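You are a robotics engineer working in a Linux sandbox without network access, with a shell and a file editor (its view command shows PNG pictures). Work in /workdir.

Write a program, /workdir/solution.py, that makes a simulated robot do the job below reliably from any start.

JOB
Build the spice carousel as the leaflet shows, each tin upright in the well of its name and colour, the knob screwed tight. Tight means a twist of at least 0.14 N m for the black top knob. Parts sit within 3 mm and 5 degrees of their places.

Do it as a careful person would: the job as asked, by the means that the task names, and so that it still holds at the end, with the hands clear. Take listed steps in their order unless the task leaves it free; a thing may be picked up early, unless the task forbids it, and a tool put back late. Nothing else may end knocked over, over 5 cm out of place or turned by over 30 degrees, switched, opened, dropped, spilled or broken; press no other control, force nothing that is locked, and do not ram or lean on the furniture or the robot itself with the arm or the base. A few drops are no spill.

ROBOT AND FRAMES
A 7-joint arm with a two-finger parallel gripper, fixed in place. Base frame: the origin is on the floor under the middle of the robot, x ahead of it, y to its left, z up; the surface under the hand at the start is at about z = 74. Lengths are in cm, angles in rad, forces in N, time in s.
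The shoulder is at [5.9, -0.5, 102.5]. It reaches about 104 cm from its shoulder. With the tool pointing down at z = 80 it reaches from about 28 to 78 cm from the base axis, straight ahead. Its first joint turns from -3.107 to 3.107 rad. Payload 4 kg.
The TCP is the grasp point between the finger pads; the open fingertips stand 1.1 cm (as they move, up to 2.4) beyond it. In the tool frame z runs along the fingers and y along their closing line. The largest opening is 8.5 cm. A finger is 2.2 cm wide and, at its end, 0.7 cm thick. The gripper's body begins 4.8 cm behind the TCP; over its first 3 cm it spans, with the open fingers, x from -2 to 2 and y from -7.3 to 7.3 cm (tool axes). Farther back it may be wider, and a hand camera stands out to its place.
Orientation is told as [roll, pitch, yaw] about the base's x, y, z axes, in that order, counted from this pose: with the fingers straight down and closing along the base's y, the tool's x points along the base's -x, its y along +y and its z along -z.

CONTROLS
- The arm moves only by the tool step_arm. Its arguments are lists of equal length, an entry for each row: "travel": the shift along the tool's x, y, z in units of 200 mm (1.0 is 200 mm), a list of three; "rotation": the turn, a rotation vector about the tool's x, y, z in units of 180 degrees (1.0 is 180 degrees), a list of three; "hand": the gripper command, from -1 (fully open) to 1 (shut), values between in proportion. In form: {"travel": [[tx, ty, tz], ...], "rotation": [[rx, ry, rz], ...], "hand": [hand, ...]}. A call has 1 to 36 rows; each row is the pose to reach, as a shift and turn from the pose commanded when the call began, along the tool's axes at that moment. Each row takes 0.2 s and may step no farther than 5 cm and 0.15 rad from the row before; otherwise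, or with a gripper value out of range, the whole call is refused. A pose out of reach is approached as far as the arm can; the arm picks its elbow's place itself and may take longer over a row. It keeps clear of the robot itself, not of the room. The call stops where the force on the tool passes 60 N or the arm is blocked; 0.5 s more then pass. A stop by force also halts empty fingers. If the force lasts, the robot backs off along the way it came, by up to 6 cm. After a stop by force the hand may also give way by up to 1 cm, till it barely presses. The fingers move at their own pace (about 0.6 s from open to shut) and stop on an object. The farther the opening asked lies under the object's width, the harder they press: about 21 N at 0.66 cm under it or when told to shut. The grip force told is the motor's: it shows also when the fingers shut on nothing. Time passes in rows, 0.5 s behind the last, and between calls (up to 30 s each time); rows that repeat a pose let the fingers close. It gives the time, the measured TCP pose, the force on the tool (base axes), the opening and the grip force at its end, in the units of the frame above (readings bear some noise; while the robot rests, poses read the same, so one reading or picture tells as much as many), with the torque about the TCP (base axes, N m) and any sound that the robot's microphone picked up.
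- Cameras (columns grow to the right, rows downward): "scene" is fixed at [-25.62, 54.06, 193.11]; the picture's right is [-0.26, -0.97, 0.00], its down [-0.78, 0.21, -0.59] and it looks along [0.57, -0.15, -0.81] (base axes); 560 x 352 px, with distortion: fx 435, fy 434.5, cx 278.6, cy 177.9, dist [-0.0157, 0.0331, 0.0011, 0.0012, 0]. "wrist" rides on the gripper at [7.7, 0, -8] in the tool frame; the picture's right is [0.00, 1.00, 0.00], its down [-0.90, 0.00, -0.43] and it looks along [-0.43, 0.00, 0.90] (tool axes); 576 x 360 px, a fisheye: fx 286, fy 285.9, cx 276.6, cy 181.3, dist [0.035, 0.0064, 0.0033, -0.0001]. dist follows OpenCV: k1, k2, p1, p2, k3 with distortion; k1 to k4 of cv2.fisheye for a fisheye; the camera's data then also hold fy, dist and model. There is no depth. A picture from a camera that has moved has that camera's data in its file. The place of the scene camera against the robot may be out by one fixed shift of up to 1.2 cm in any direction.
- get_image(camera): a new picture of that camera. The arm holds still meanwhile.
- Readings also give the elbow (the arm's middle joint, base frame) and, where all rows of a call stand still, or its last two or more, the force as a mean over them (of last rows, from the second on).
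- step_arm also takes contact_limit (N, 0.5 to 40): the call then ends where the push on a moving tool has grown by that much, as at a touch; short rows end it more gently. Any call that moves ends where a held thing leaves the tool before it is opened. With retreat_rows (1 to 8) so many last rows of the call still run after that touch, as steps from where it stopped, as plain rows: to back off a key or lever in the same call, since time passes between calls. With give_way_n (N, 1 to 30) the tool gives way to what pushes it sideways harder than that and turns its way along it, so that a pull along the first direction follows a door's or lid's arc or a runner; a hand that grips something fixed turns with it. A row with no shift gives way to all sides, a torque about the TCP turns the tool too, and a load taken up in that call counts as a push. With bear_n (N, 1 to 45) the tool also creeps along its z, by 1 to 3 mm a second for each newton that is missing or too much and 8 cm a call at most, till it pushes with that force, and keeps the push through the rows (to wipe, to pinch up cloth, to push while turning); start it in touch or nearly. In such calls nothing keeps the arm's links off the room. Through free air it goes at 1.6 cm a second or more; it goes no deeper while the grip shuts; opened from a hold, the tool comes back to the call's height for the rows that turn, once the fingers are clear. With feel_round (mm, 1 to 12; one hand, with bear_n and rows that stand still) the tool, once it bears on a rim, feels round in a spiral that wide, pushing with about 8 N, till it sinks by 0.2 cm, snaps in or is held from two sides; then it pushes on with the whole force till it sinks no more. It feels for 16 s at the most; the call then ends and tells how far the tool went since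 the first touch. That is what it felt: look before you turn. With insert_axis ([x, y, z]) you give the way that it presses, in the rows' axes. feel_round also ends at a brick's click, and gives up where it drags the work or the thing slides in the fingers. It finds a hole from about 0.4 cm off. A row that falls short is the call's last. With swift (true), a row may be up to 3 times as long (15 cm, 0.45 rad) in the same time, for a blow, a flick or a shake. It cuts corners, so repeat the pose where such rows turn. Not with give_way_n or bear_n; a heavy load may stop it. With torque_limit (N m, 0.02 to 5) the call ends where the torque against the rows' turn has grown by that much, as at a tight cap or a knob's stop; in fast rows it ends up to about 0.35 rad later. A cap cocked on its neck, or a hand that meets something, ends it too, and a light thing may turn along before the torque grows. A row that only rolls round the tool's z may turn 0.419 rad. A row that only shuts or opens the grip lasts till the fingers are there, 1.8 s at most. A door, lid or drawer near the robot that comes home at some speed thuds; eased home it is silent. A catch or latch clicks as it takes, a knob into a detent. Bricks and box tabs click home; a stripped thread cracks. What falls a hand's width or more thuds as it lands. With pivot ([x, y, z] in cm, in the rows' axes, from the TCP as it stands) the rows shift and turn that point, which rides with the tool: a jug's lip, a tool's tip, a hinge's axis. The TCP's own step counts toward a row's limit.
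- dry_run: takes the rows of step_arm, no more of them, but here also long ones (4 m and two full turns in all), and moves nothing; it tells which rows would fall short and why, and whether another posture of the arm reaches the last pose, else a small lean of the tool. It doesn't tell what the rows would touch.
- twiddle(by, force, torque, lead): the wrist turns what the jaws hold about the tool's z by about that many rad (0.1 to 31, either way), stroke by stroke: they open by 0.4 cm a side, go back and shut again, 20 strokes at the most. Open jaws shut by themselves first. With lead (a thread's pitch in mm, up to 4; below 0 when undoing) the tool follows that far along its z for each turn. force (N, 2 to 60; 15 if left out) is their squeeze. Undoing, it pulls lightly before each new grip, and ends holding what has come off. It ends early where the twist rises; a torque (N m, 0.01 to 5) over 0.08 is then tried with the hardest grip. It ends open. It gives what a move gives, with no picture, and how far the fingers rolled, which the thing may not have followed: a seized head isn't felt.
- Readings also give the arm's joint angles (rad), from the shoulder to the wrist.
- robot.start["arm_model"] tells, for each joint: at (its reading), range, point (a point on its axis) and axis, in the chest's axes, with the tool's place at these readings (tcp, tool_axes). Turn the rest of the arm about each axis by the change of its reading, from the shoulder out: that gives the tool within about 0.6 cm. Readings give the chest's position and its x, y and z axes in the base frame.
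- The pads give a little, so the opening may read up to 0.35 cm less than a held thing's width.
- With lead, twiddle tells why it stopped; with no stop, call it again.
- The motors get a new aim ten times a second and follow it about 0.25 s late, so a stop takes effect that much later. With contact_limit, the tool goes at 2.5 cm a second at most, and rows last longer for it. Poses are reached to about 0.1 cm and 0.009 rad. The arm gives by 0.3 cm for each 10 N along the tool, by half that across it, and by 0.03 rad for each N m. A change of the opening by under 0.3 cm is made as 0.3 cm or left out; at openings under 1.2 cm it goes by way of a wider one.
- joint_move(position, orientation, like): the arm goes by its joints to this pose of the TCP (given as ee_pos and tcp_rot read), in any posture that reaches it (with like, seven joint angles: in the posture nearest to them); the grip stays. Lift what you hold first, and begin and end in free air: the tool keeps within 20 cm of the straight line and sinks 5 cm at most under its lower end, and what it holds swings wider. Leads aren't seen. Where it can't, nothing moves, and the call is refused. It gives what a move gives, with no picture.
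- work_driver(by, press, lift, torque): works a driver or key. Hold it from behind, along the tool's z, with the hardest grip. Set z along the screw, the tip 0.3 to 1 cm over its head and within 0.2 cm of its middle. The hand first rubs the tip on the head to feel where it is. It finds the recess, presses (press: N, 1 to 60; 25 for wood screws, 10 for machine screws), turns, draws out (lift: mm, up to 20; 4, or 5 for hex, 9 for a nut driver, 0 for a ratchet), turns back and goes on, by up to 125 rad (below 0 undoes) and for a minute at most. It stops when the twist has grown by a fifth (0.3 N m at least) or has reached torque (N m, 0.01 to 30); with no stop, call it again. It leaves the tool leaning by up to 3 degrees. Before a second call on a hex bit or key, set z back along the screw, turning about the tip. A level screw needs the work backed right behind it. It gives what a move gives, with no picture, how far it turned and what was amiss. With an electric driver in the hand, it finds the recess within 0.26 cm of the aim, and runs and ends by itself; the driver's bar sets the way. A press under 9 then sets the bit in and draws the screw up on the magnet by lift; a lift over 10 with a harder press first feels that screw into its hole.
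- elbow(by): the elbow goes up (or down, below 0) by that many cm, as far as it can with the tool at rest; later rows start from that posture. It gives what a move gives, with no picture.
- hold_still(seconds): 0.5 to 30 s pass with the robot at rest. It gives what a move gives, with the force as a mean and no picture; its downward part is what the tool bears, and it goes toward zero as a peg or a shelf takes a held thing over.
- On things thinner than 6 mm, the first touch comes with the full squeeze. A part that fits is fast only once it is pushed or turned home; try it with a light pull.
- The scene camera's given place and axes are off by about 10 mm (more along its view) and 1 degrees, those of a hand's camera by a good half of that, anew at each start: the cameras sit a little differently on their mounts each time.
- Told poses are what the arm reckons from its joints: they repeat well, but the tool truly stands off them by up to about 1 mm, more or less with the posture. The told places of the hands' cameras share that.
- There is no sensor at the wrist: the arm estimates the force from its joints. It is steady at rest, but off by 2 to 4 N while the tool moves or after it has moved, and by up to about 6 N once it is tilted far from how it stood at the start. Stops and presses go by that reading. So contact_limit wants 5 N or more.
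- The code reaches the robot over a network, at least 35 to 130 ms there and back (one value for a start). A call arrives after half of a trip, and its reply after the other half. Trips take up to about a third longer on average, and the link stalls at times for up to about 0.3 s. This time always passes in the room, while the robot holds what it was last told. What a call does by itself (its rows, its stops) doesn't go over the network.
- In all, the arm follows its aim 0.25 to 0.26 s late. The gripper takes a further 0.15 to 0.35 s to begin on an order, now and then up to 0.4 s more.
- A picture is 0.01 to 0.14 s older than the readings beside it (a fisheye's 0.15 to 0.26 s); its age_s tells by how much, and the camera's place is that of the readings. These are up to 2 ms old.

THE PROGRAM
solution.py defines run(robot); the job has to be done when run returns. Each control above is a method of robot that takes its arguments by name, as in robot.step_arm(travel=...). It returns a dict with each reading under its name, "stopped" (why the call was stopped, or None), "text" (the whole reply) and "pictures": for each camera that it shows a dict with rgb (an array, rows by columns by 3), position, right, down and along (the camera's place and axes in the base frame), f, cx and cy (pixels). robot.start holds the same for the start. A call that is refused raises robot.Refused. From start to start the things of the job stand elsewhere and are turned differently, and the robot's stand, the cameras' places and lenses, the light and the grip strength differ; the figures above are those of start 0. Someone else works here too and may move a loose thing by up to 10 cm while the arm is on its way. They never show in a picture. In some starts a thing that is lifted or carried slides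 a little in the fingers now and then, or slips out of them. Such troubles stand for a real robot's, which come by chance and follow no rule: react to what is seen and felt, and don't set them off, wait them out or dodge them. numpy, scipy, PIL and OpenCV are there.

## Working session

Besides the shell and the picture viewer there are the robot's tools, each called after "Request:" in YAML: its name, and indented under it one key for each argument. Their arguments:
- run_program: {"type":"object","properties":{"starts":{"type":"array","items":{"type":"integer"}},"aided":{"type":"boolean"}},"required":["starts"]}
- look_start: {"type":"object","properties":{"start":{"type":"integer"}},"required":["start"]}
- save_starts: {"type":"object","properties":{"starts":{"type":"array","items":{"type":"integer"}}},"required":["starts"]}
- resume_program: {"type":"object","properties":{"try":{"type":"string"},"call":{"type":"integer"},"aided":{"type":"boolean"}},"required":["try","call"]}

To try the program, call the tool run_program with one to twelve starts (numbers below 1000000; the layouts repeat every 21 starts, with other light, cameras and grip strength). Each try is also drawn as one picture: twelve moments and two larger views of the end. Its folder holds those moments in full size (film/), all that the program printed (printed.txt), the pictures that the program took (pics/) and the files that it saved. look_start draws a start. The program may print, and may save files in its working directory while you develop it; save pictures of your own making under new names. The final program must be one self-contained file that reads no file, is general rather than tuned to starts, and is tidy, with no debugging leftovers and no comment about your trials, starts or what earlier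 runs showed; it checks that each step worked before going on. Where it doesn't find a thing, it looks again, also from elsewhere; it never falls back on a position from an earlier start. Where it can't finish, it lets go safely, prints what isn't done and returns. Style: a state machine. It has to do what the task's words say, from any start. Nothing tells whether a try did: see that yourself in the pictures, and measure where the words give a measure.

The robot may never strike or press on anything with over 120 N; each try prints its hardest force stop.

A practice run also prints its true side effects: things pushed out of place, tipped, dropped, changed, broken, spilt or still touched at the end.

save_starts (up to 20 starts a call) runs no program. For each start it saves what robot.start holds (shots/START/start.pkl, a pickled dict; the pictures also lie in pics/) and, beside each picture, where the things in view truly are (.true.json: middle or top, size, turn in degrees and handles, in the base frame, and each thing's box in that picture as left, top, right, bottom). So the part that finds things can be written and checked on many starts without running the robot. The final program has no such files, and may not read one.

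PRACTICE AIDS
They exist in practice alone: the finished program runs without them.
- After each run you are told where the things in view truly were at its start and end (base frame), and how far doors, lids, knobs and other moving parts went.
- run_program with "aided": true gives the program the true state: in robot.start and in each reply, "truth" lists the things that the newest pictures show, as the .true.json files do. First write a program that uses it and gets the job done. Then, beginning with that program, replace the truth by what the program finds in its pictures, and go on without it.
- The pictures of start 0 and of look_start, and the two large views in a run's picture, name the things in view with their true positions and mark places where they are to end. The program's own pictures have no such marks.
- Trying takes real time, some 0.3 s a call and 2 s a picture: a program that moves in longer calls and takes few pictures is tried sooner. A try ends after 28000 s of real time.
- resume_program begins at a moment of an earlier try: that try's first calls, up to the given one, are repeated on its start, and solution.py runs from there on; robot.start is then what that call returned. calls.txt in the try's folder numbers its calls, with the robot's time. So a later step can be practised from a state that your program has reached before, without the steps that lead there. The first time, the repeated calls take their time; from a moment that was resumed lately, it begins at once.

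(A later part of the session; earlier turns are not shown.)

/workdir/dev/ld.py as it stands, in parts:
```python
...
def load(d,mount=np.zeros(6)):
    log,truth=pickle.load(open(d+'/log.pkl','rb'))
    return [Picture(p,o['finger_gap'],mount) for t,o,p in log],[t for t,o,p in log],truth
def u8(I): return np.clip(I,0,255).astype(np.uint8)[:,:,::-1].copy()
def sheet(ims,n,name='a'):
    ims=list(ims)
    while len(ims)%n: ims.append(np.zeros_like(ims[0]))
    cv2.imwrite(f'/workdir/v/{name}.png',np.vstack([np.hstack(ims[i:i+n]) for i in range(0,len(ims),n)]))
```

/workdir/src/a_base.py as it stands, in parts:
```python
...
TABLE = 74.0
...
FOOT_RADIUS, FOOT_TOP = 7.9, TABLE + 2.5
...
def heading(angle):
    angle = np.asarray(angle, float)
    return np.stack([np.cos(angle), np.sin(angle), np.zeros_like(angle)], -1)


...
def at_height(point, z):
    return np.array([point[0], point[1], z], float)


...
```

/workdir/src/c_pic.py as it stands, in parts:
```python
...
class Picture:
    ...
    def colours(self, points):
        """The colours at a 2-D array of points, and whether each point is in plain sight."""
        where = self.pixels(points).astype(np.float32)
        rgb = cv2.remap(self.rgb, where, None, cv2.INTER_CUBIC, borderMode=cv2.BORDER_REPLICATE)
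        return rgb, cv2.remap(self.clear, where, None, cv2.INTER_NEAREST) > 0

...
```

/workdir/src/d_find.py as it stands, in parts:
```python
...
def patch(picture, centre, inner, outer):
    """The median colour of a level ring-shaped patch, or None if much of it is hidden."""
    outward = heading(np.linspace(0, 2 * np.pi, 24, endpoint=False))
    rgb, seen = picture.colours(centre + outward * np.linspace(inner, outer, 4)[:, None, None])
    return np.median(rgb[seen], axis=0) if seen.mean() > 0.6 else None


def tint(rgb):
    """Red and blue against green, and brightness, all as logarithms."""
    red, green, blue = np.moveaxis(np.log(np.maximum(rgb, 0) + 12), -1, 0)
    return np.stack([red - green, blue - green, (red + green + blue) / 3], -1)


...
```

```bash
cd /workdir; cat src/c_pic.py src/d_find.py; cat dev/ld.py dev/collect.py
```

```text
# ---------------------------------------------------------------- pictures


def hand_boxes(opening):
    """The hand as boxes in tool axes, mirrored in y: lower and upper corners."""
    inner, tip = opening / 2, fingertip(opening)
    return np.array([
        [[-1.1, inner, tip - 1.3], [1.1, inner + 0.9, tip]],                # fingertip
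        [[-1.1, inner, tip - 3.8], [1.1, inner + 1.5, tip - 1.3]],          # finger
        [[-2.0, max(inner - 1, 1), -4.8], [2.0, inner + 3.1, tip - 3.8]],   # knuckle
        [[-2.0, 0, -7.8], [2.0, 7.3, -4.8]],                                # palm
        [[-3.0, 0, -9.5], [3.0, 6.0, -7.8]],
        [[-3.8, 0, -14.5], [3.8, 3.8, -9.5]],                               # body
        [[2.0, 0, -13.0], [9.8, 5.0, -7.0]],                                # camera
    ])


class Picture:
    """A picture of the wrist camera. mount corrects the camera's told place and axes."""

    def __init__(self, data, opening, mount):
        self.rgb = cv2.GaussianBlur(data["rgb"].astype(np.float32), (0, 0), 0.6)
        self.focal = np.array([data["f"], data["fy"]])
        self.middle = np.array([data["cx"], data["cy"]])
        self.distortion = np.array(data["dist"], float)
        self.told_place = np.array(data["position"], float)
        self.told_axes = Rotation.from_matrix(
            np.array([data["right"], data["down"], data["along"]]).T).as_matrix()
        self.remount(mount)
        self.clear = self.clear_of_hand(opening)

    def remount(self, mount):
        self.place = self.told_place + self.told_axes @ mount[:3]
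        self.axes = self.told_axes @ Rotation.from_rotvec(mount[3:]).as_matrix()

    def clear_of_hand(self, opening):
        """1 where the picture shows the room, 0 on the fingers and outside the lens."""
        rows, columns = np.indices(self.rgb.shape[:2])
        clear = (np.hypot(columns - self.middle[0], rows - self.middle[1]) < 315).astype(np.uint8)
        s, c = np.sin(CAMERA_TILT), np.cos(CAMERA_TILT)
        in_tool = np.array([[0, -c, -s], [1, 0, 0], [0, -s, c]])
        tool = self.told_axes @ in_tool.T
        tcp = self.told_place - tool @ CAMERA_PLACE
        shares = np.indices((4, 4, 4)).reshape(3, -1).T / 3
        for low, high in hand_boxes(opening)[:4]:
            for side in (1, -1):
                points = (low - 0.2 + (high - low + 0.4) * shares) * [1, side, 1]
                outline = cv2.convexHull(self.pixels(tcp + points @ tool.T).astype(np.int32))
                cv2.fillConvexPoly(clear, outline, 0)
        return clear

    def pixels(self, points):
        local = (points - self.place) @ self.axes
        off_axis = np.hypot(local[..., 0], local[..., 1]) + 1e-9
        angle = np.arctan2(off_axis, local[..., 2])
        bent = angle * np.polyval(np.append(self.distortion[::-1], 1), np.minimum(angle, 1.6) ** 2)
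        return local[..., :2] * (bent / off_axis)[..., None] * self.focal + self.middle

    def colours(self, points):
        """The colours at a 2-D array of points, and whether each point is in plain sight."""
        where = self.pixels(points).astype(np.float32)
        rgb = cv2.remap(self.rgb, where, None, cv2.INTER_CUBIC, borderMode=cv2.BORDER_REPLICATE)
        return rgb, cv2.remap(self.clear, where, None, cv2.INTER_NEAREST) > 0

    def pixel_size(self, point):
        return np.linalg.norm(point - self.place) / self.focal[0]

    def edge_rays(self, circle, span):
        """Rays, in the camera's axes, through the strongest edge within span of a circle."""
        outward = heading(np.linspace(0, 2 * np.pi, int(24 + 12 * circle.radius), endpoint=False))
        facing = outward @ (self.place - circle.centre) - circle.radius
        outward = outward[facing * circle.side > -0.02 * (self.place[2] - circle.centre[2])]
        if len(outward) < 4:
            return np.zeros((0, 3))
        step = self.pixel_size(circle.centre) / 2
        count = int(span / step) + 3
        radii = circle.radius + step * np.arange(-count, count + 1)
        rgb, seen = self.colours(circle.centre + outward[:, None] * radii[None, :, None])
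        slope = np.linalg.norm(rgb[:, 2:] - rgb[:, :-2], axis=2)
        peak = slope[:, 1:-1].argmax(1) + 1
        before, top, after = (slope[np.arange(len(peak)), peak + k] for k in (-1, 0, 1))
        found = seen.all(1) & (top > 5) & (top > before) & (top > after)
        shift = 0.5 * (after - before) / np.maximum(2 * top - before - after, 1e-6)
        points = circle.centre + outward * (radii[peak + 1] + shift * step)[:, None]
        return (points[found] - self.place) @ self.axes

    def misses(self, rays, circle):
        """By how many pixels the rays pass outside the circle."""
        rays = rays @ self.axes.T
        reach = rays * ((circle.centre[2] - self.place[2]) / rays[:, 2:])
        off = (self.place + reach - circle.centre)[:, :2]
        return (np.hypot(*off.T) - circle.radius) / self.pixel_size(circle.centre)


NEAR_SIDE, FAR_SIDE, ALL_ROUND = 1, -1, 0


@dataclass
class Circle:
    """A level circle; side tells which part of it shows as a clean edge."""
    centre: np.ndarray
    radius: float
    side: int


def well_centres(x, y, spin, z):
    return np.array([x, y, z]) + WELL_CIRCLE * heading(spin - np.arange(6) * np.pi / 3)


def foot_outline(pose):
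    return [Circle(at_height(pose, FOOT_TOP), FOOT_RADIUS, FAR_SIDE)]


def turntable_outline(pose, base=TABLE, wells=range(6)):
    rims = well_centres(*pose, base + PLATE_HEIGHT)
    floors = well_centres(*pose, base + WELL_FLOOR)
    return ([Circle(at_height(pose, base + PLATE_HEIGHT), PLATE_RADIUS, FAR_SIDE)]
            + [Circle(rims[k], WELL_RADIUS, NEAR_SIDE) for k in wells]
            + [Circle(floors[k], WELL_RADIUS - 0.05, FAR_SIDE) for k in wells])


def fit_outline(pictures, outline, pose, spans=(0.35, 0.15)):
    """Moves outline(pose) onto the edges in the pictures. Gives the pose and how many agree."""
    pose, agreeing = np.array(pose, float), 0
    for span in spans:
        edges = [(picture, k, picture.edge_rays(circle, span))
                 for picture in pictures for k, circle in enumerate(outline(pose))]
        if sum(len(rays) for _, _, rays in edges) < 10:
            return pose, 0

        def misses(trial):
            circles = outline(trial)
            return np.concatenate([picture.misses(rays, circles[k]) for picture, k, rays in edges])

        fit = least_squares(misses, pose, loss="cauchy", f_scale=0.6, max_nfev=25)
        pose, agreeing = fit.x, int(np.sum(np.abs(fit.fun) < 1))
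    return pose, agreeing


class Plan:
    """A level grid round a point, onto which pictures are laid."""

    def __init__(self, centre, half, pitch):
        self.pitch = pitch
        ticks = pitch * np.arange(-int(half / pitch), int(half / pitch) + 1)
        self.xy = np.stack(np.meshgrid(centre[0] + ticks, centre[1] + ticks, indexing="ij"), -1)

    def lay(self, picture, z):
        return picture.colours(np.dstack([self.xy, np.full(self.xy.shape[:2], z)]))

    def roundness(self, picture, z, radius):
        """For each cell: how well edges run round it at this radius (up to 1), how much shows."""
        rgb, seen = self.lay(picture, z)
        rgb = cv2.GaussianBlur(np.log(np.maximum(rgb, 0) + 25), (0, 0), 0.8)
        dx, dy = np.gradient(rgb, axis=(0, 1))
        energy = (dx * dx + dy * dy).sum(2) + 0.025 ** 2
        grain = [(dx * dx - dy * dy).sum(2) / energy * seen, 2 * (dx * dy).sum(2) / energy * seen]
        size = int(radius / self.pitch) + 3
        i, j = np.mgrid[-size:size + 1, -size:size + 1]
        band = np.exp(-0.5 * (np.hypot(i, j) - radius / self.pitch) ** 2 / 0.7 ** 2)
        band /= band.sum()
        twice = 2 * np.arctan2(j, i)

        def sweep(image, kernel):
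            return cv2.filter2D(image.astype(np.float32), -1, kernel, borderType=cv2.BORDER_CONSTANT)

        score = sweep(grain[0], band * np.cos(twice)) + sweep(grain[1], band * np.sin(twice))
        return score, sweep(seen, band)

    def peaks(self, score, least, spacing):
        """Local maxima of a score, the best first, as (xy, score)."""
        highest = ndimage.maximum_filter(score, 2 * int(spacing / self.pitch) + 1)
        cells = np.argwhere((score == highest) & (score > least))
        return sorted(((self.xy[i, j], float(score[i, j])) for i, j in cells), key=lambda p: -p[1])


# ---------------------------------------------------------------- finding things


def patch(picture, centre, inner, outer):
    """The median colour of a level ring-shaped patch, or None if much of it is hidden."""
    outward = heading(np.linspace(0, 2 * np.pi, 24, endpoint=False))
    rgb, seen = picture.colours(centre + outward * np.linspace(inner, outer, 4)[:, None, None])
    return np.median(rgb[seen], axis=0) if seen.mean() > 0.6 else None


def tint(rgb):
    """Red and blue against green, and brightness, all as logarithms."""
    red, green, blue = np.moveaxis(np.log(np.maximum(rgb, 0) + 12), -1, 0)
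    return np.stack([red - green, blue - green, (red + green + blue) / 3], -1)


def find_foot(picture, near, within):
    """The middle of the marble foot: the roundest pale grey disc of its size."""
    plan = Plan(near, within + 10, 0.2)
    score, _ = plan.roundness(picture, FOOT_TOP, FOOT_RADIUS)
    for xy, _ in plan.peaks(score, 0.6, 4):
        colour = patch(picture, at_height(xy, FOOT_TOP), 2, 7)
        if colour is not None and colour.min() > 0.62 * colour.max() and colour.max() > 70:
            return xy if apart(xy, near) < within else None
    return None


def find_well_patterns(picture, near, within, base=TABLE):
    """Poses, the best first, at which six wells and a rim show. The spin is open to 60 degrees."""
    plan = Plan(near, within + 10, 0.15)
    wells, _ = plan.roundness(picture, base + 1.2, WELL_RADIUS - 0.1)
    wells = ndimage.maximum_filter(wells, 2)
    rim, _ = plan.roundness(picture, base + PLATE_HEIGHT, PLATE_RADIUS)
    spins = np.radians(np.arange(0, 60, 2))
    scores = np.array([sum(np.roll(wells, -np.round(step[:2] / plan.pitch).astype(int), (0, 1))
                           for step in well_centres(0, 0, spin, 0)) for spin in spins])
    best = (scores.max(0) + 2 * rim) / 8
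    poses = []
    for xy, score in plan.peaks(best, 0.3, 8):
        i, j = np.round((xy - plan.xy[0, 0]) / plan.pitch).astype(int)
        if apart(xy, near) < within:
            poses.append((np.append(xy, spins[scores[:, i, j].argmax()]), score))
    return poses


def calibrate(pictures, foot, turntables):
    """The camera's mount, and the poses of foot and turntables, from views of different yaw."""
    def outlines(values):
        circles = foot_outline(values[6:8])
        for pose in values[12:].reshape(-1, 3):
            circles += turntable_outline(pose)
        for k, circle in enumerate(circles):
            circle.radius += values[8 if k == 0 else 9 if circle.radius > 8 else
                                    10 if circle.side == NEAR_SIDE else 11]
        return circles

    def remount(values):
        for picture in pictures:
            picture.remount(values[:6])
        return values[:6] / [1, 1, 1, 0.02, 0.02, 0.02]

    values = np.concatenate([np.zeros(6), foot, np.zeros(4), *turntables])
    landmarks = []
    for picture in pictures:
        picture.remount(values[:6])
        sightings = [(6, FOOT_TOP, find_foot(picture, foot, 4))]
        for k, pose in enumerate(turntables):
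            sightings += [(12 + 3 * k, TABLE + PLATE_HEIGHT, found)
                          for found, _ in find_well_patterns(picture, pose, 4)[:1]]
        landmarks += [(picture, k, z, picture.pixels(at_height(xy, z)))
                      for k, z, xy in sightings if xy is not None]

    def landmark_misses(trial):
        prior = remount(trial)
        return np.concatenate([prior, (trial - values)[6:] * 0.01] + [
            picture.pixels(at_height(trial[k:], z)) - pixel for picture, k, z, pixel in landmarks])

    values = least_squares(landmark_misses, values, loss="soft_l1").x
    for span in (0.45, 0.25, 0.15):
        remount(values)
        edges = [(picture, k, picture.edge_rays(circle, span))
                 for picture in pictures for k, circle in enumerate(outlines(values))]

        def edge_misses(trial):
            prior, circles = remount(trial), outlines(trial)
            return np.concatenate([prior, trial[8:12] * 20] + [
                picture.misses(rays, circles[k]) for picture, k, rays in edges if len(rays)])

        fit = least_squares(edge_misses, values, loss="cauchy", f_scale=0.6, x_scale="jac",
                            max_nfev=12)
        values = fit.x
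    remount(values)
    return values, float(np.median(np.abs(fit.fun))), len(fit.fun)


import glob,pickle,time,os,sys
import numpy as np
np.set_printoptions(precision=2,suppress=True,linewidth=170)
for f in sorted(glob.glob('/workdir/src/*.py')): exec(compile(open(f).read(),f,'exec'))
def load(d,mount=np.zeros(6)):
    log,truth=pickle.load(open(d+'/log.pkl','rb'))
    return [Picture(p,o['finger_gap'],mount) for t,o,p in log],[t for t,o,p in log],truth
def u8(I): return np.clip(I,0,255).astype(np.uint8)[:,:,::-1].copy()
def sheet(ims,n,name='a'):
    ims=list(ims)
    while len(ims)%n: ims.append(np.zeros_like(ims[0]))
    cv2.imwrite(f'/workdir/v/{name}.png',np.vstack([np.hstack(ims[i:i+n]) for i in range(0,len(ims),n)]))
import pickle,time
def run(robot):
    t0=time.time()
    A=Arm(robot); log=[]
    def snap(tag):
        o=robot.get_image(camera='wrist'); log.append((tag,{k:v for k,v in A.reading.items() if k not in('pictures','truth')},o['pictures']['wrist']))
    def view(target,height,rel=0.,tag='',off=.1):
        for slant in np.arange(0,1,.1):
            az=A.azimuth(target)
            eye=target+height*UP-heading(az)*np.tan(slant)*height
            R=hand_axes(az+rel,CAMERA_TILT+slant*np.cos(rel)-off); p=eye-R@CAMERA_PLACE
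            q=A.posture(p,R)
            if q is not None: break
        else:
            for d in np.arange(1,20):
                eye=target+height*UP+heading(az)*d; R=hand_axes(az+rel,0.1); p=eye-R@CAMERA_PLACE; q=A.posture(p,R)
                if q is not None: break
        if q is None: print('no view',target); return
        try: A.swing(p,R)
        except robot.Refused as e:
            print('REFUSED',p.round(1),q.round(2),'from',A.joints)
            o=robot.dry_run(travel=[(A.axes.T@(p-A.position)/20).tolist()],rotation=[(turn_between(A.axes,R)/np.pi).tolist()],hand=[-1]); print(o['text'])
            A.glide(p,R)
        e=A.pose_at(A.joints)[0]-A.position
        pass
        A.follow([(A.position,A.axes)]); snap(tag)
    T={t['name']:np.array(t['centre']) for t in robot.start['truth']}
    az=A.azimuth(A.position)
    A.glide(at_height(A.position,110))
    view(at_height(A.shoulder+heading(az)*54,TABLE),54,0,'over')
    f=at_height(T['carousel foot'],TABLE); u=heading(bearing(T['dark wooden turntable']-T['pale wooden turntable'])); n=np.cross(UP,u)
    view(f,40,2.1,'cal',.3); view(f,40,0,'cal'); view(f,40,-2.1,'cal',.3)
    for a,b in [(20,5),(42,10),(42,-15),(20,-17),(0,-17),(-20,-17),(-42,-15),(-42,10),(-20,5)]:
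        view(f+a*u+b*n,39,0,'survey')
    pickle.dump((log,robot.start['truth']),open('log.pkl','wb'))
```

View /workdir/start0/pics/000_scene.png

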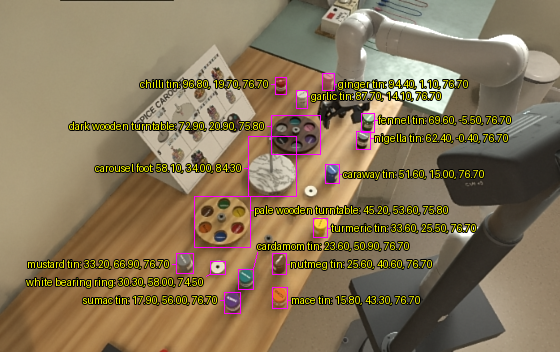

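```bash
cd /workdir; cat > /tmp/t.py <<'E'
exec(open('dev/ld.py').read())
P,tags,T=load('runs/008_start0')
sheet([u8(p.rgb) for p in P[:12]],3)
for t in T: print({k:v for k,v in t.items() if k!='box'})
E
python3 /tmp/t.py
```

```text
{'name': 'carousel foot', 'centre': [58.1, 34.0, 84.3], 'size': [16.0, 16.0, 20.6], 'yaw': 145.0, 'tilt': 0, 'foot_top_z': [74.0, 94.6]}
{'name': 'chilli tin', 'centre': [96.8, 19.7, 76.7], 'size': [4.0, 4.0, 5.5], 'yaw': -91.0, 'tilt': 0, 'foot_top_z': [74.0, 79.5]}
{'name': 'turmeric tin', 'centre': [33.6, 25.5, 76.7], 'size': [4.0, 4.0, 5.5], 'yaw': 142.0, 'tilt': 0, 'foot_top_z': [74.0, 79.5]}
{'name': 'fennel tin', 'centre': [69.6, -5.5, 76.7], 'size': [4.0, 4.0, 5.5], 'yaw': -53.0, 'tilt': 0, 'foot_top_z': [74.0, 79.5]}
{'name': 'nutmeg tin', 'centre': [25.6, 40.6, 76.7], 'size': [4.0, 4.0, 5.5], 'yaw': 128.0, 'tilt': 0, 'foot_top_z': [74.0, 79.5]}
{'name': 'mace tin', 'centre': [15.8, 43.3, 76.7], 'size': [4.0, 4.0, 5.5], 'yaw': -147.0, 'tilt': 0, 'foot_top_z': [74.0, 79.5]}
{'name': 'caraway tin', 'centre': [51.6, 15.0, 76.7], 'size': [4.0, 4.0, 5.5], 'yaw': 19.0, 'tilt': 0, 'foot_top_z': [74.0, 79.5]}
{'name': 'pale wooden turntable', 'centre': [45.2, 53.6, 75.8], 'size': [17.4, 17.4, 3.6], 'yaw': -47.0, 'tilt': 0, 'foot_top_z': [74.0, 77.6]}
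{'name': 'white bearing ring', 'centre': [30.3, 58.0, 74.5], 'size': [4.0, 4.0, 1.0], 'yaw': 40.0, 'tilt': 0, 'foot_top_z': [74.0, 75.0]}
{'name': 'sumac tin', 'centre': [17.9, 56.0, 76.7], 'size': [4.0, 4.0, 5.5], 'yaw': -131.0, 'tilt': 0, 'foot_top_z': [74.0, 79.5]}
{'name': 'ginger tin', 'centre': [94.4, 1.1, 76.7], 'size': [4.0, 4.0, 5.5], 'yaw': 32.0, 'tilt': 0, 'foot_top_z': [74.0, 79.5]}
{'name': 'cardamom tin', 'centre': [23.6, 50.9, 76.7], 'size': [4.0, 4.0, 5.5], 'yaw': -140.0, 'tilt': 0, 'foot_top_z': [74.0, 79.5]}
{'name': 'garlic tin', 'centre': [87.7, 14.1, 76.7], 'size': [4.0, 4.0, 5.5], 'yaw': -67.0, 'tilt': 0, 'foot_top_z': [74.0, 79.5]}
{'name': 'nigella tin', 'centre': [62.4, -0.4, 76.7], 'size': [4.0, 4.0, 5.5], 'yaw': -138.0, 'tilt': 0, 'foot_top_z': [74.0, 79.5]}
{'name': 'mustard tin', 'centre': [33.2, 66.9, 76.7], 'size': [4.0, 4.0, 5.5], 'yaw': 21.0, 'tilt': 0, 'foot_top_z': [74.0, 79.5]}
{'name': 'dark wooden turntable', 'centre': [72.9, 20.9, 75.8], 'size': [17.4, 17.4, 3.6], 'yaw': -44.0, 'tilt': 0, 'foot_top_z': [74.0, 77.6]}
```

View /workdir/v/a.png

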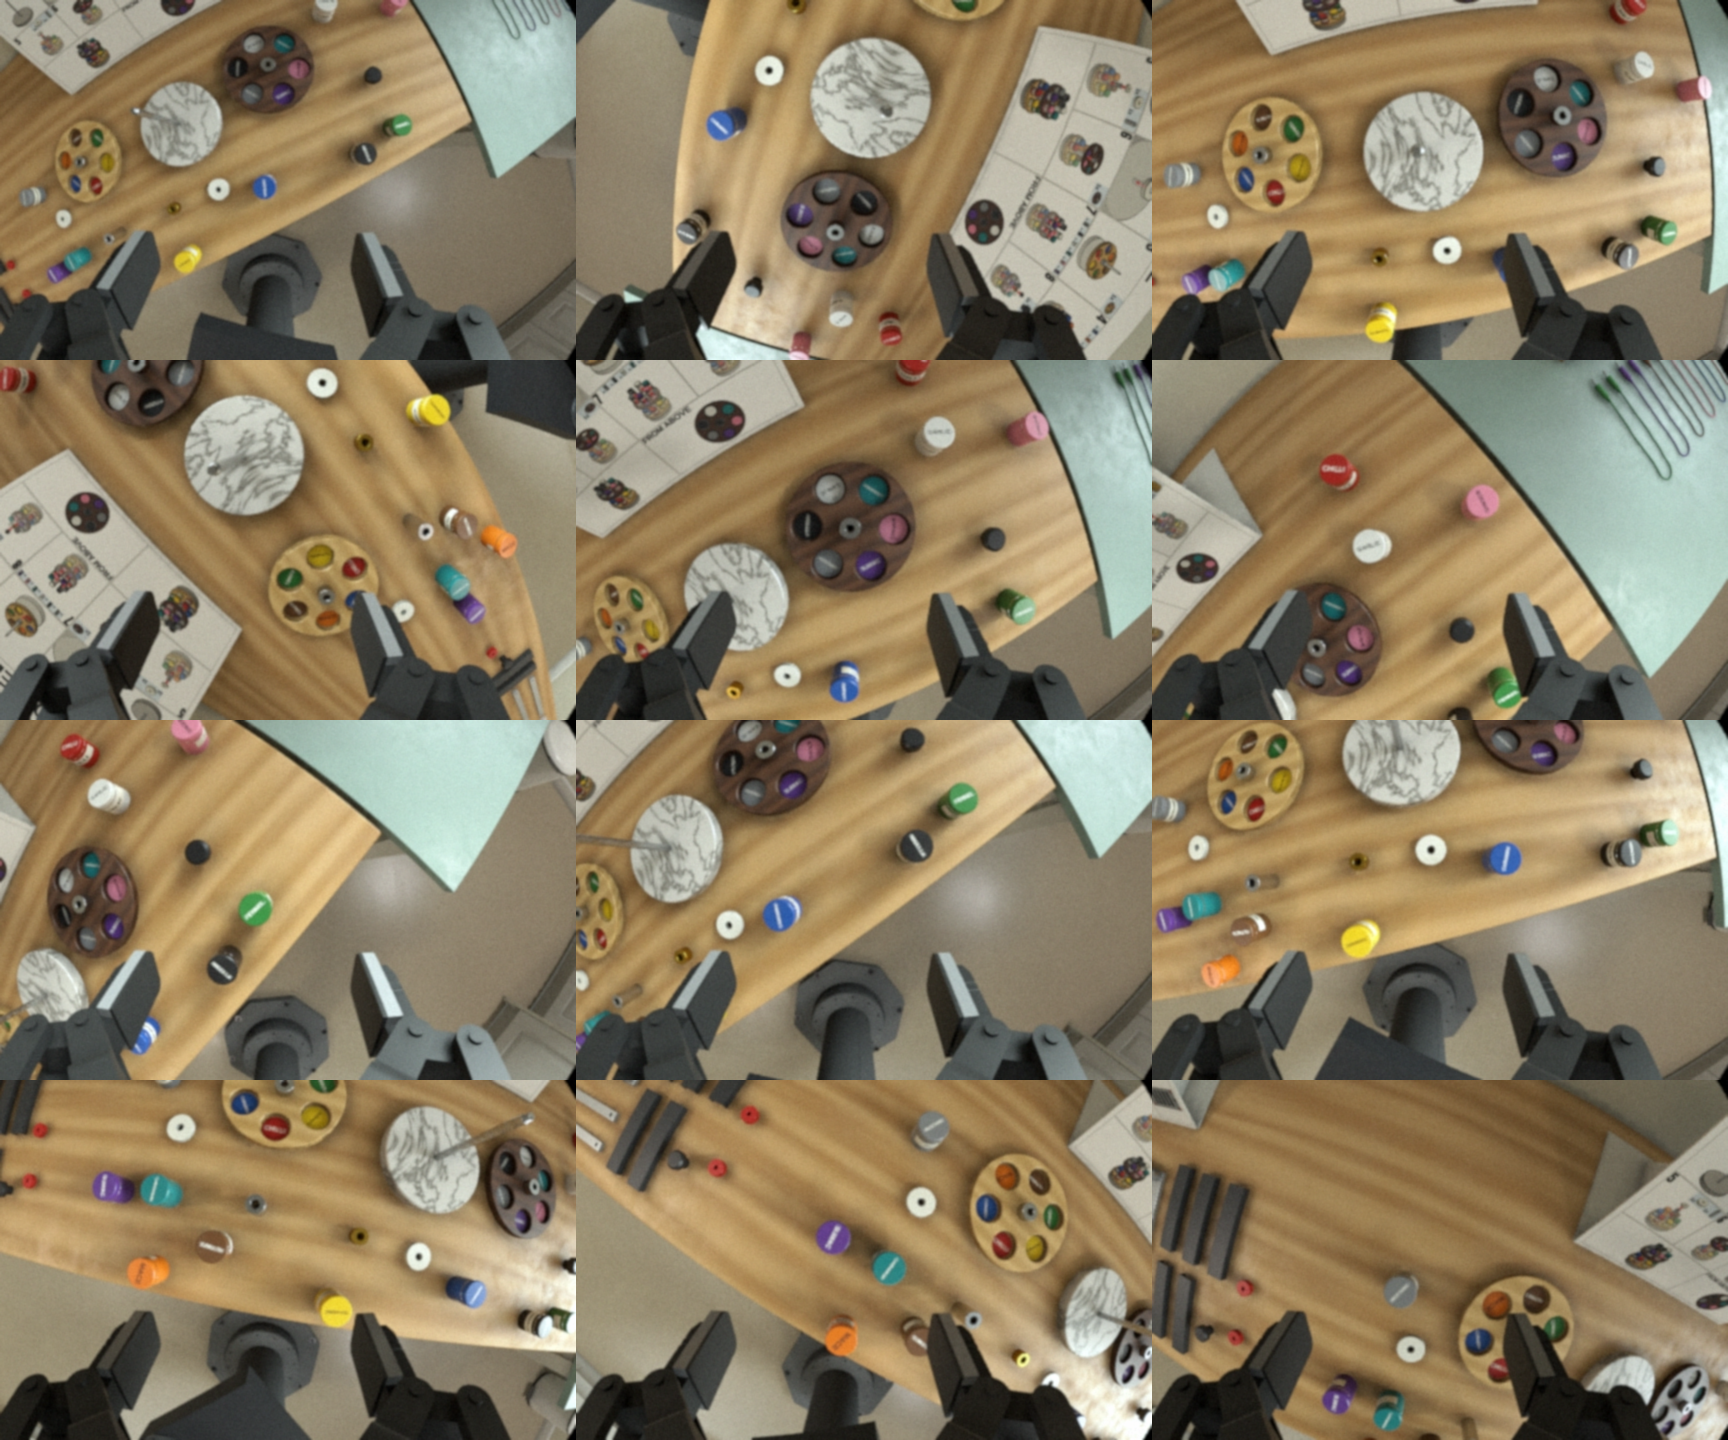

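```bash
cd /workdir; cat > /tmp/t.py <<'E'
exec(open('dev/ld.py').read())
M=pickle.load(open('/tmp/M.pkl','rb')); print(type(M), list(M)[:2] if isinstance(M,dict) else len(M))
R=pickle.load(open('/tmp/R.pkl','rb')); print(type(R), list(R)[:7] if isinstance(R,dict) else len(R))
k=list(R)[0]; print(R[k] if not isinstance(R[k],dict) else {a:b[:3] for a,b in R[k].items()})
ims=[]
for s in range(21):
    d=pickle.load(open(f'shots/{s}/start.pkl','rb'))
    ims.append(cv2.resize(u8(d['pictures']['wrist']['rgb']),None,fx=.6,fy=.6,interpolation=cv2.INTER_AREA))
sheet(ims,5)
E
python3 /tmp/t.py | cut -c1-900
```

```text
<class 'dict'> ['runs/008_start0', 'runs/008_start1']
<class 'dict'> [('runs/008_start0', 'tin'), ('runs/008_start0', 'ring'), ('runs/008_start0', 'sleeve'), ('runs/008_start0', 'collar'), ('runs/008_start0', 'knob'), ('runs/008_start1', 'tin'), ('runs/008_start1', 'ring')]
[(array([51.72, 14.87]), 0.8862427664421318), (array([87.72, 13.87]), 0.8478528230654006), (array([94.47,  0.87]), 0.8429575122104028), (array([69.72, -5.51]), 0.8244017655207425), (array([62.47, -0.38]), 0.8226938777118613), (array([23.59, 50.99]), 0.8189701589116241), (array([18.09, 55.99]), 0.8021613943969016), (array([33.34, 66.87]), 0.711565196636942), (array([33.59, 25.62]), 0.7093931928110642), (array([15.72, 43.49]), 0.6910687714198475), (array([25.59, 40.74]), 0.6467732137382071), (array([96.72, 19.37]), 0.6141207069663123), (array([48.84, 24.37]), 0.38700232801914847), (array([68.97, 56.49]), 0.3717857287752385), (array([13.47, 38.12]), 0.36422915014932056), (array([22.47, 25.87]), 0.3321304925035044), (array([29.09, 57.74]), 0.32686309353627324), (array([17.97, 87.87]), 0.3260480521141324), (array([82.72, 41.49]), 0.31597461357791207), (array([17.59, 27.62]), 0.304279136510042
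```

View /workdir/v/a.png

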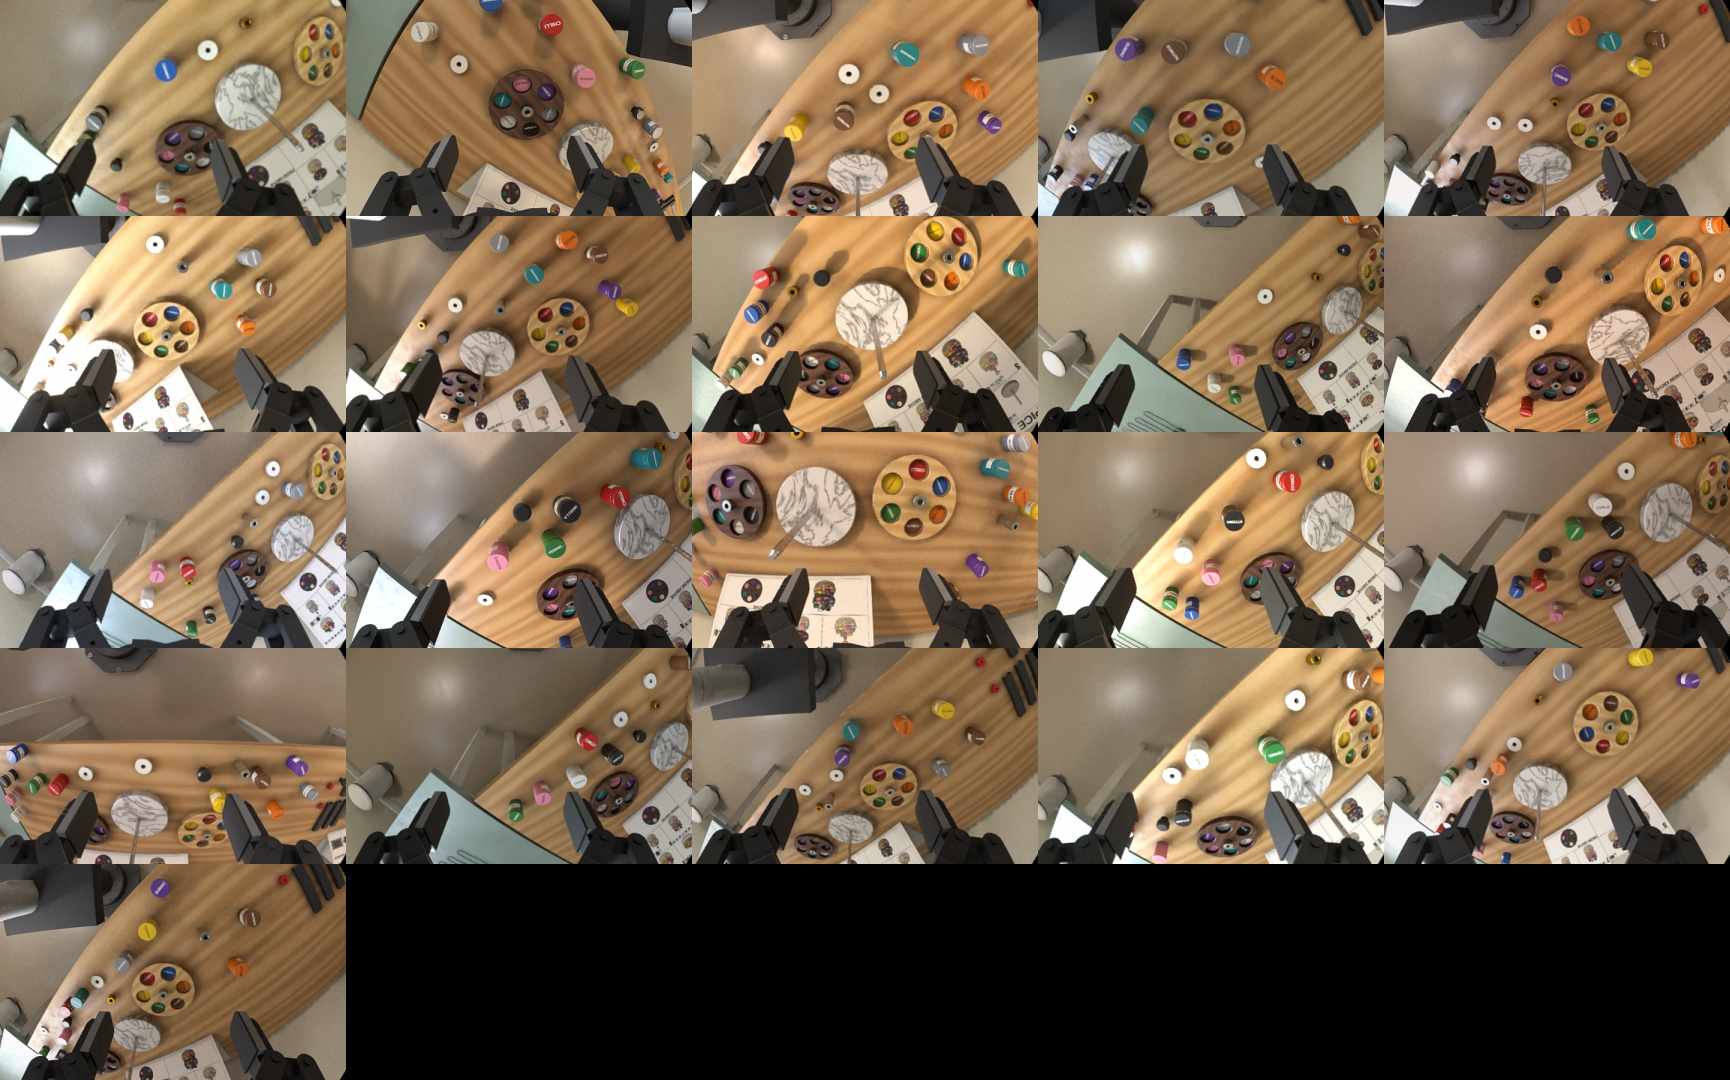

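```bash
cd /workdir; cat > /tmp/t.py <<'E'
exec(open('dev/ld.py').read())
M=pickle.load(open('/tmp/M.pkl','rb')); R=pickle.load(open('/tmp/R.pkl','rb'))
def wood(p,xy):
    outward = heading(np.linspace(0, 2 * np.pi, 32, endpoint=False))
    rgb,seen=p.colours(at_height(xy,TABLE)+outward*np.linspace(3.5,9,6)[:,None,None])
    t=tint(rgb[seen]); k=(t[:,0]>0.05)&(t[:,0]<.6)&(t[:,1]<-.1)&(t[:,1]>-.9)
    return np.median(t[k],0) if k.sum()>20 else None
out={}
for d,v in M.items():
    P,tags,T=load(d,v[:6]); 
    items=[(t['name'].split()[0],np.array(t['centre'][:2]),5.5,1.0,1.6) for t in T if t['name'].endswith('tin')]
    items+=[('ring',R[d,'ring'][k][0],1,.9,1.6) for k in (0,1)]+[('sleeve',R[d,'sleeve'][0][0],5.7,.75,1.05),('collar',R[d,'collar'][0][0],2,.7,1.05),('knob',R[d,'knob'][0][0],3.2,.2,1.2)]
    print(d,'marble',[tint(patch(p,at_height(v[6:8],FOOT_TOP),2,7)) for p in P[1:4]][1],'wood',wood(P[2],v[6:8]+[-12,-8]))
    for n,xy,z,a,b in items:
        L=[]
        for p in P[1:]:
            c=at_height(xy,TABLE+z); w=p.place-c; st=w[2]/np.linalg.norm(w)
            col=patch(p,c,a,b); wd=wood(p,xy)
            if st>.75 and col is not None and wd is not None: L.append(np.r_[tint(col)-wd,st,wd])
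        L=np.array(L); out.setdefault(n,[]).append(L)
for n,Ls in out.items():
    print(n.ljust(9),' | '.join('%5.2f %5.2f %5.2f n%d'%(*np.median(L[:,:3],0),len(L)) for L in Ls))
pickle.dump(out,open('/tmp/C.pkl','wb'))
for n in ('nigella','mustard','collar'): print(n);print(out[n][0]);print(out[n][2])
E
python3 /tmp/t.py
```

```text
runs/008_start0 marble [-0.01 -0.05  5.31] wood [ 0.18 -0.39  5.  ]
runs/008_start1 marble [ 0.08 -0.11  5.1 ] wood [ 0.27 -0.37  4.57]
runs/008_start3 marble [ 0.01 -0.03  5.06] wood [ 0.2  -0.3   4.65]
runs/008_start4 marble [ 0.06 -0.04  5.11] wood [ 0.26 -0.35  4.82]
runs/008_start7 marble [ 0.08 -0.1   5.37] wood [ 0.28 -0.45  5.  ]
runs/008_start9 marble [ 0.13 -0.12  5.31] wood [ 0.31 -0.42  5.02]
chilli     0.85  0.25 -0.42 n1 |  0.86  0.26 -0.38 n2 |  0.71  0.25 -0.40 n2 |  0.77  0.23 -0.41 n2 |  0.85  0.24 -0.25 n4 |  0.95  0.27 -0.49 n3
turmeric  -0.07 -0.93  0.04 n3 | -0.06 -0.87  0.07 n5 | -0.07 -0.79  0.07 n2 | -0.07 -0.86  0.06 n4 | -0.13 -0.72  0.01 n2 | -0.08 -1.06  0.00 n1
fennel    -0.69 -0.17 -0.36 n3 | -0.73 -0.14 -0.30 n3 | -0.71 -0.11 -0.27 n3 | -0.68 -0.09 -0.19 n2 | -0.79 -0.20 -0.40 n3 | -0.81 -0.18 -0.43 n3
nutmeg     0.04  0.14 -0.14 n3 |  0.06  0.07 -0.36 n3 |  0.05  0.08 -0.33 n4 |  0.05  0.07 -0.30 n4 |  0.11  0.03 -0.41 n3 |  0.08  0.05 -0.43 n2
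mace       0.33 -0.42 -0.02 n2 |  0.36 -0.41 -0.18 n2 |  0.35 -0.43 -0.12 n3 |  0.35 -0.42 -0.07 n2 |  0.33 -0.51 -0.22 n2 |  0.35 -0.58 -0.20 n4
caraway   -0.58  0.84 -0.28 n4 | -0.58  0.80 -0.25 n4 | -0.57  0.80 -0.19 n5 | -0.45  0.66 -0.09 n2 | -0.63  0.83 -0.17 n3 | -0.54  0.72 -0.24 n2
sumac      0.15  1.04 -0.18 n3 |  0.11  0.94 -0.24 n2 |  0.09  0.92 -0.17 n6 |  0.09  0.95 -0.16 n4 |  0.18  1.08 -0.22 n3 |  0.16  1.06 -0.20 n4
ginger     0.20  0.47  0.28 n3 |  0.19  0.45  0.30 n4 |  0.19  0.44  0.32 n5 |  0.19  0.44  0.36 n3 |  0.04  0.47  0.18 n2 |  0.09  0.43  0.30 n3
cardamom  -1.07  0.37 -0.17 n2 | -0.81  0.32 -0.19 n2 | -0.96  0.35 -0.20 n5 | -1.00  0.36 -0.16 n2 | -1.11  0.38 -0.28 n2 | -1.10  0.37 -0.24 n4
garlic    -0.23  0.34  0.59 n3 | -0.20  0.30  0.48 n3 | -0.22  0.32  0.53 n1 | -0.20  0.29  0.53 n2 | -0.25  0.38  0.39 n2 | -0.29  0.35  0.49 n3
nigella   -0.18  0.34 -0.72 n3 | -0.22  0.31 -0.71 n2 | -0.23  0.33 -0.69 n3 | -0.21  0.31 -0.78 n4 | -0.21  0.35 -0.78 n4 | -0.21  0.32 -0.71 n2
mustard   -0.23  0.37  0.04 n3 | -0.22  0.34  0.08 n4 | -0.24  0.36  0.12 n3 | -0.25  0.36  0.09 n1 | -0.23  0.39  0.02 n3 | -0.23  0.37  0.12 n3
ring      -0.20  0.33  0.51 n7 | -0.21  0.31  0.54 n4 | -0.21  0.30  0.50 n3 | -0.20  0.28  0.46 n5 | -0.20  0.29  0.47 n3 | -0.23  0.31  0.52 n1 | -0.21  0.31  0.54 n7 | -0.20  0.31  0.49 n5 | -0.26  0.38  0.45 n5 | -0.21  0.34  0.14 n2 | -0.29  0.31  0.50 n5 | -0.22  0.33  0.50 n3
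sleeve    -0.14  0.28 -0.11 n4 | -0.23  0.32  0.05 n3 | -0.22  0.31  0.32 n5 | -0.19  0.27  0.29 n5 | -0.21  0.32 -0.32 n2 | -0.21  0.32 -0.27 n5
collar     0.06 -0.49 -0.58 n6 |  0.00 -0.51 -0.36 n4 |  0.00 -0.51 -0.29 n6 |  0.02 -0.52 -0.37 n5 | -0.00 -0.49 -0.44 n4 |  0.01 -0.47 -0.45 n4
knob      -0.19  0.34 -0.89 n4 | -0.21  0.35 -0.87 n5 | -0.21  0.32 -0.64 n6 | -0.21  0.29 -0.56 n5 | -0.22  0.38 -0.90 n5 | -0.22  0.37 -0.89 n5
nigella
[[-0.19  0.34 -0.82  0.92  0.17 -0.38  5.02]
 [-0.18  0.34 -0.72  0.97  0.16 -0.35  5.  ]
 [-0.18  0.24 -0.2   0.77  0.12 -0.24  5.18]]
[[-0.23  0.34 -0.71  0.92  0.22 -0.32  4.73]
 [-0.23  0.33 -0.69  0.97  0.2  -0.3   4.85]
 [-0.24  0.32 -0.24  0.77  0.18 -0.23  4.83]]
mustard
[[-0.23  0.38  0.05  0.9   0.21 -0.41  4.86]
 [-0.23  0.37  0.04  0.97  0.2  -0.4   4.78]
 [-0.21  0.36  0.03  0.83  0.2  -0.39  4.92]]
[[-0.24  0.37  0.12  0.86  0.23 -0.37  4.69]
 [-0.25  0.36  0.11  0.99  0.23 -0.35  4.65]
 [-0.23  0.34  0.14  0.85  0.23 -0.34  4.69]]
collar
[[ 0.07 -0.54 -0.67  0.94  0.18 -0.4   4.97]
 [ 0.06 -0.44 -0.55  0.92  0.18 -0.4   5.  ]
 [ 0.06 -0.47 -0.61  0.96  0.18 -0.39  4.96]
 [ 0.06 -0.51 -0.64  0.97  0.18 -0.4   4.98]
 [ 0.05 -0.52 -0.52  0.96  0.17 -0.36  5.02]
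 [ 0.05 -0.47 -0.45  0.86  0.17 -0.37  5.01]]
[[ 0.   -0.51 -0.27  0.92  0.21 -0.32  4.75]
 [-0.   -0.45 -0.29  0.91  0.21 -0.33  4.73]
 [-0.   -0.48 -0.29  0.91  0.2  -0.33  4.74]
 [ 0.04 -0.54 -0.41  0.95  0.2  -0.33  4.76]
 [ 0.02 -0.51 -0.38  0.97  0.19 -0.32  4.79]
 [ 0.   -0.5  -0.09  0.88  0.19 -0.31  4.8 ]]
```

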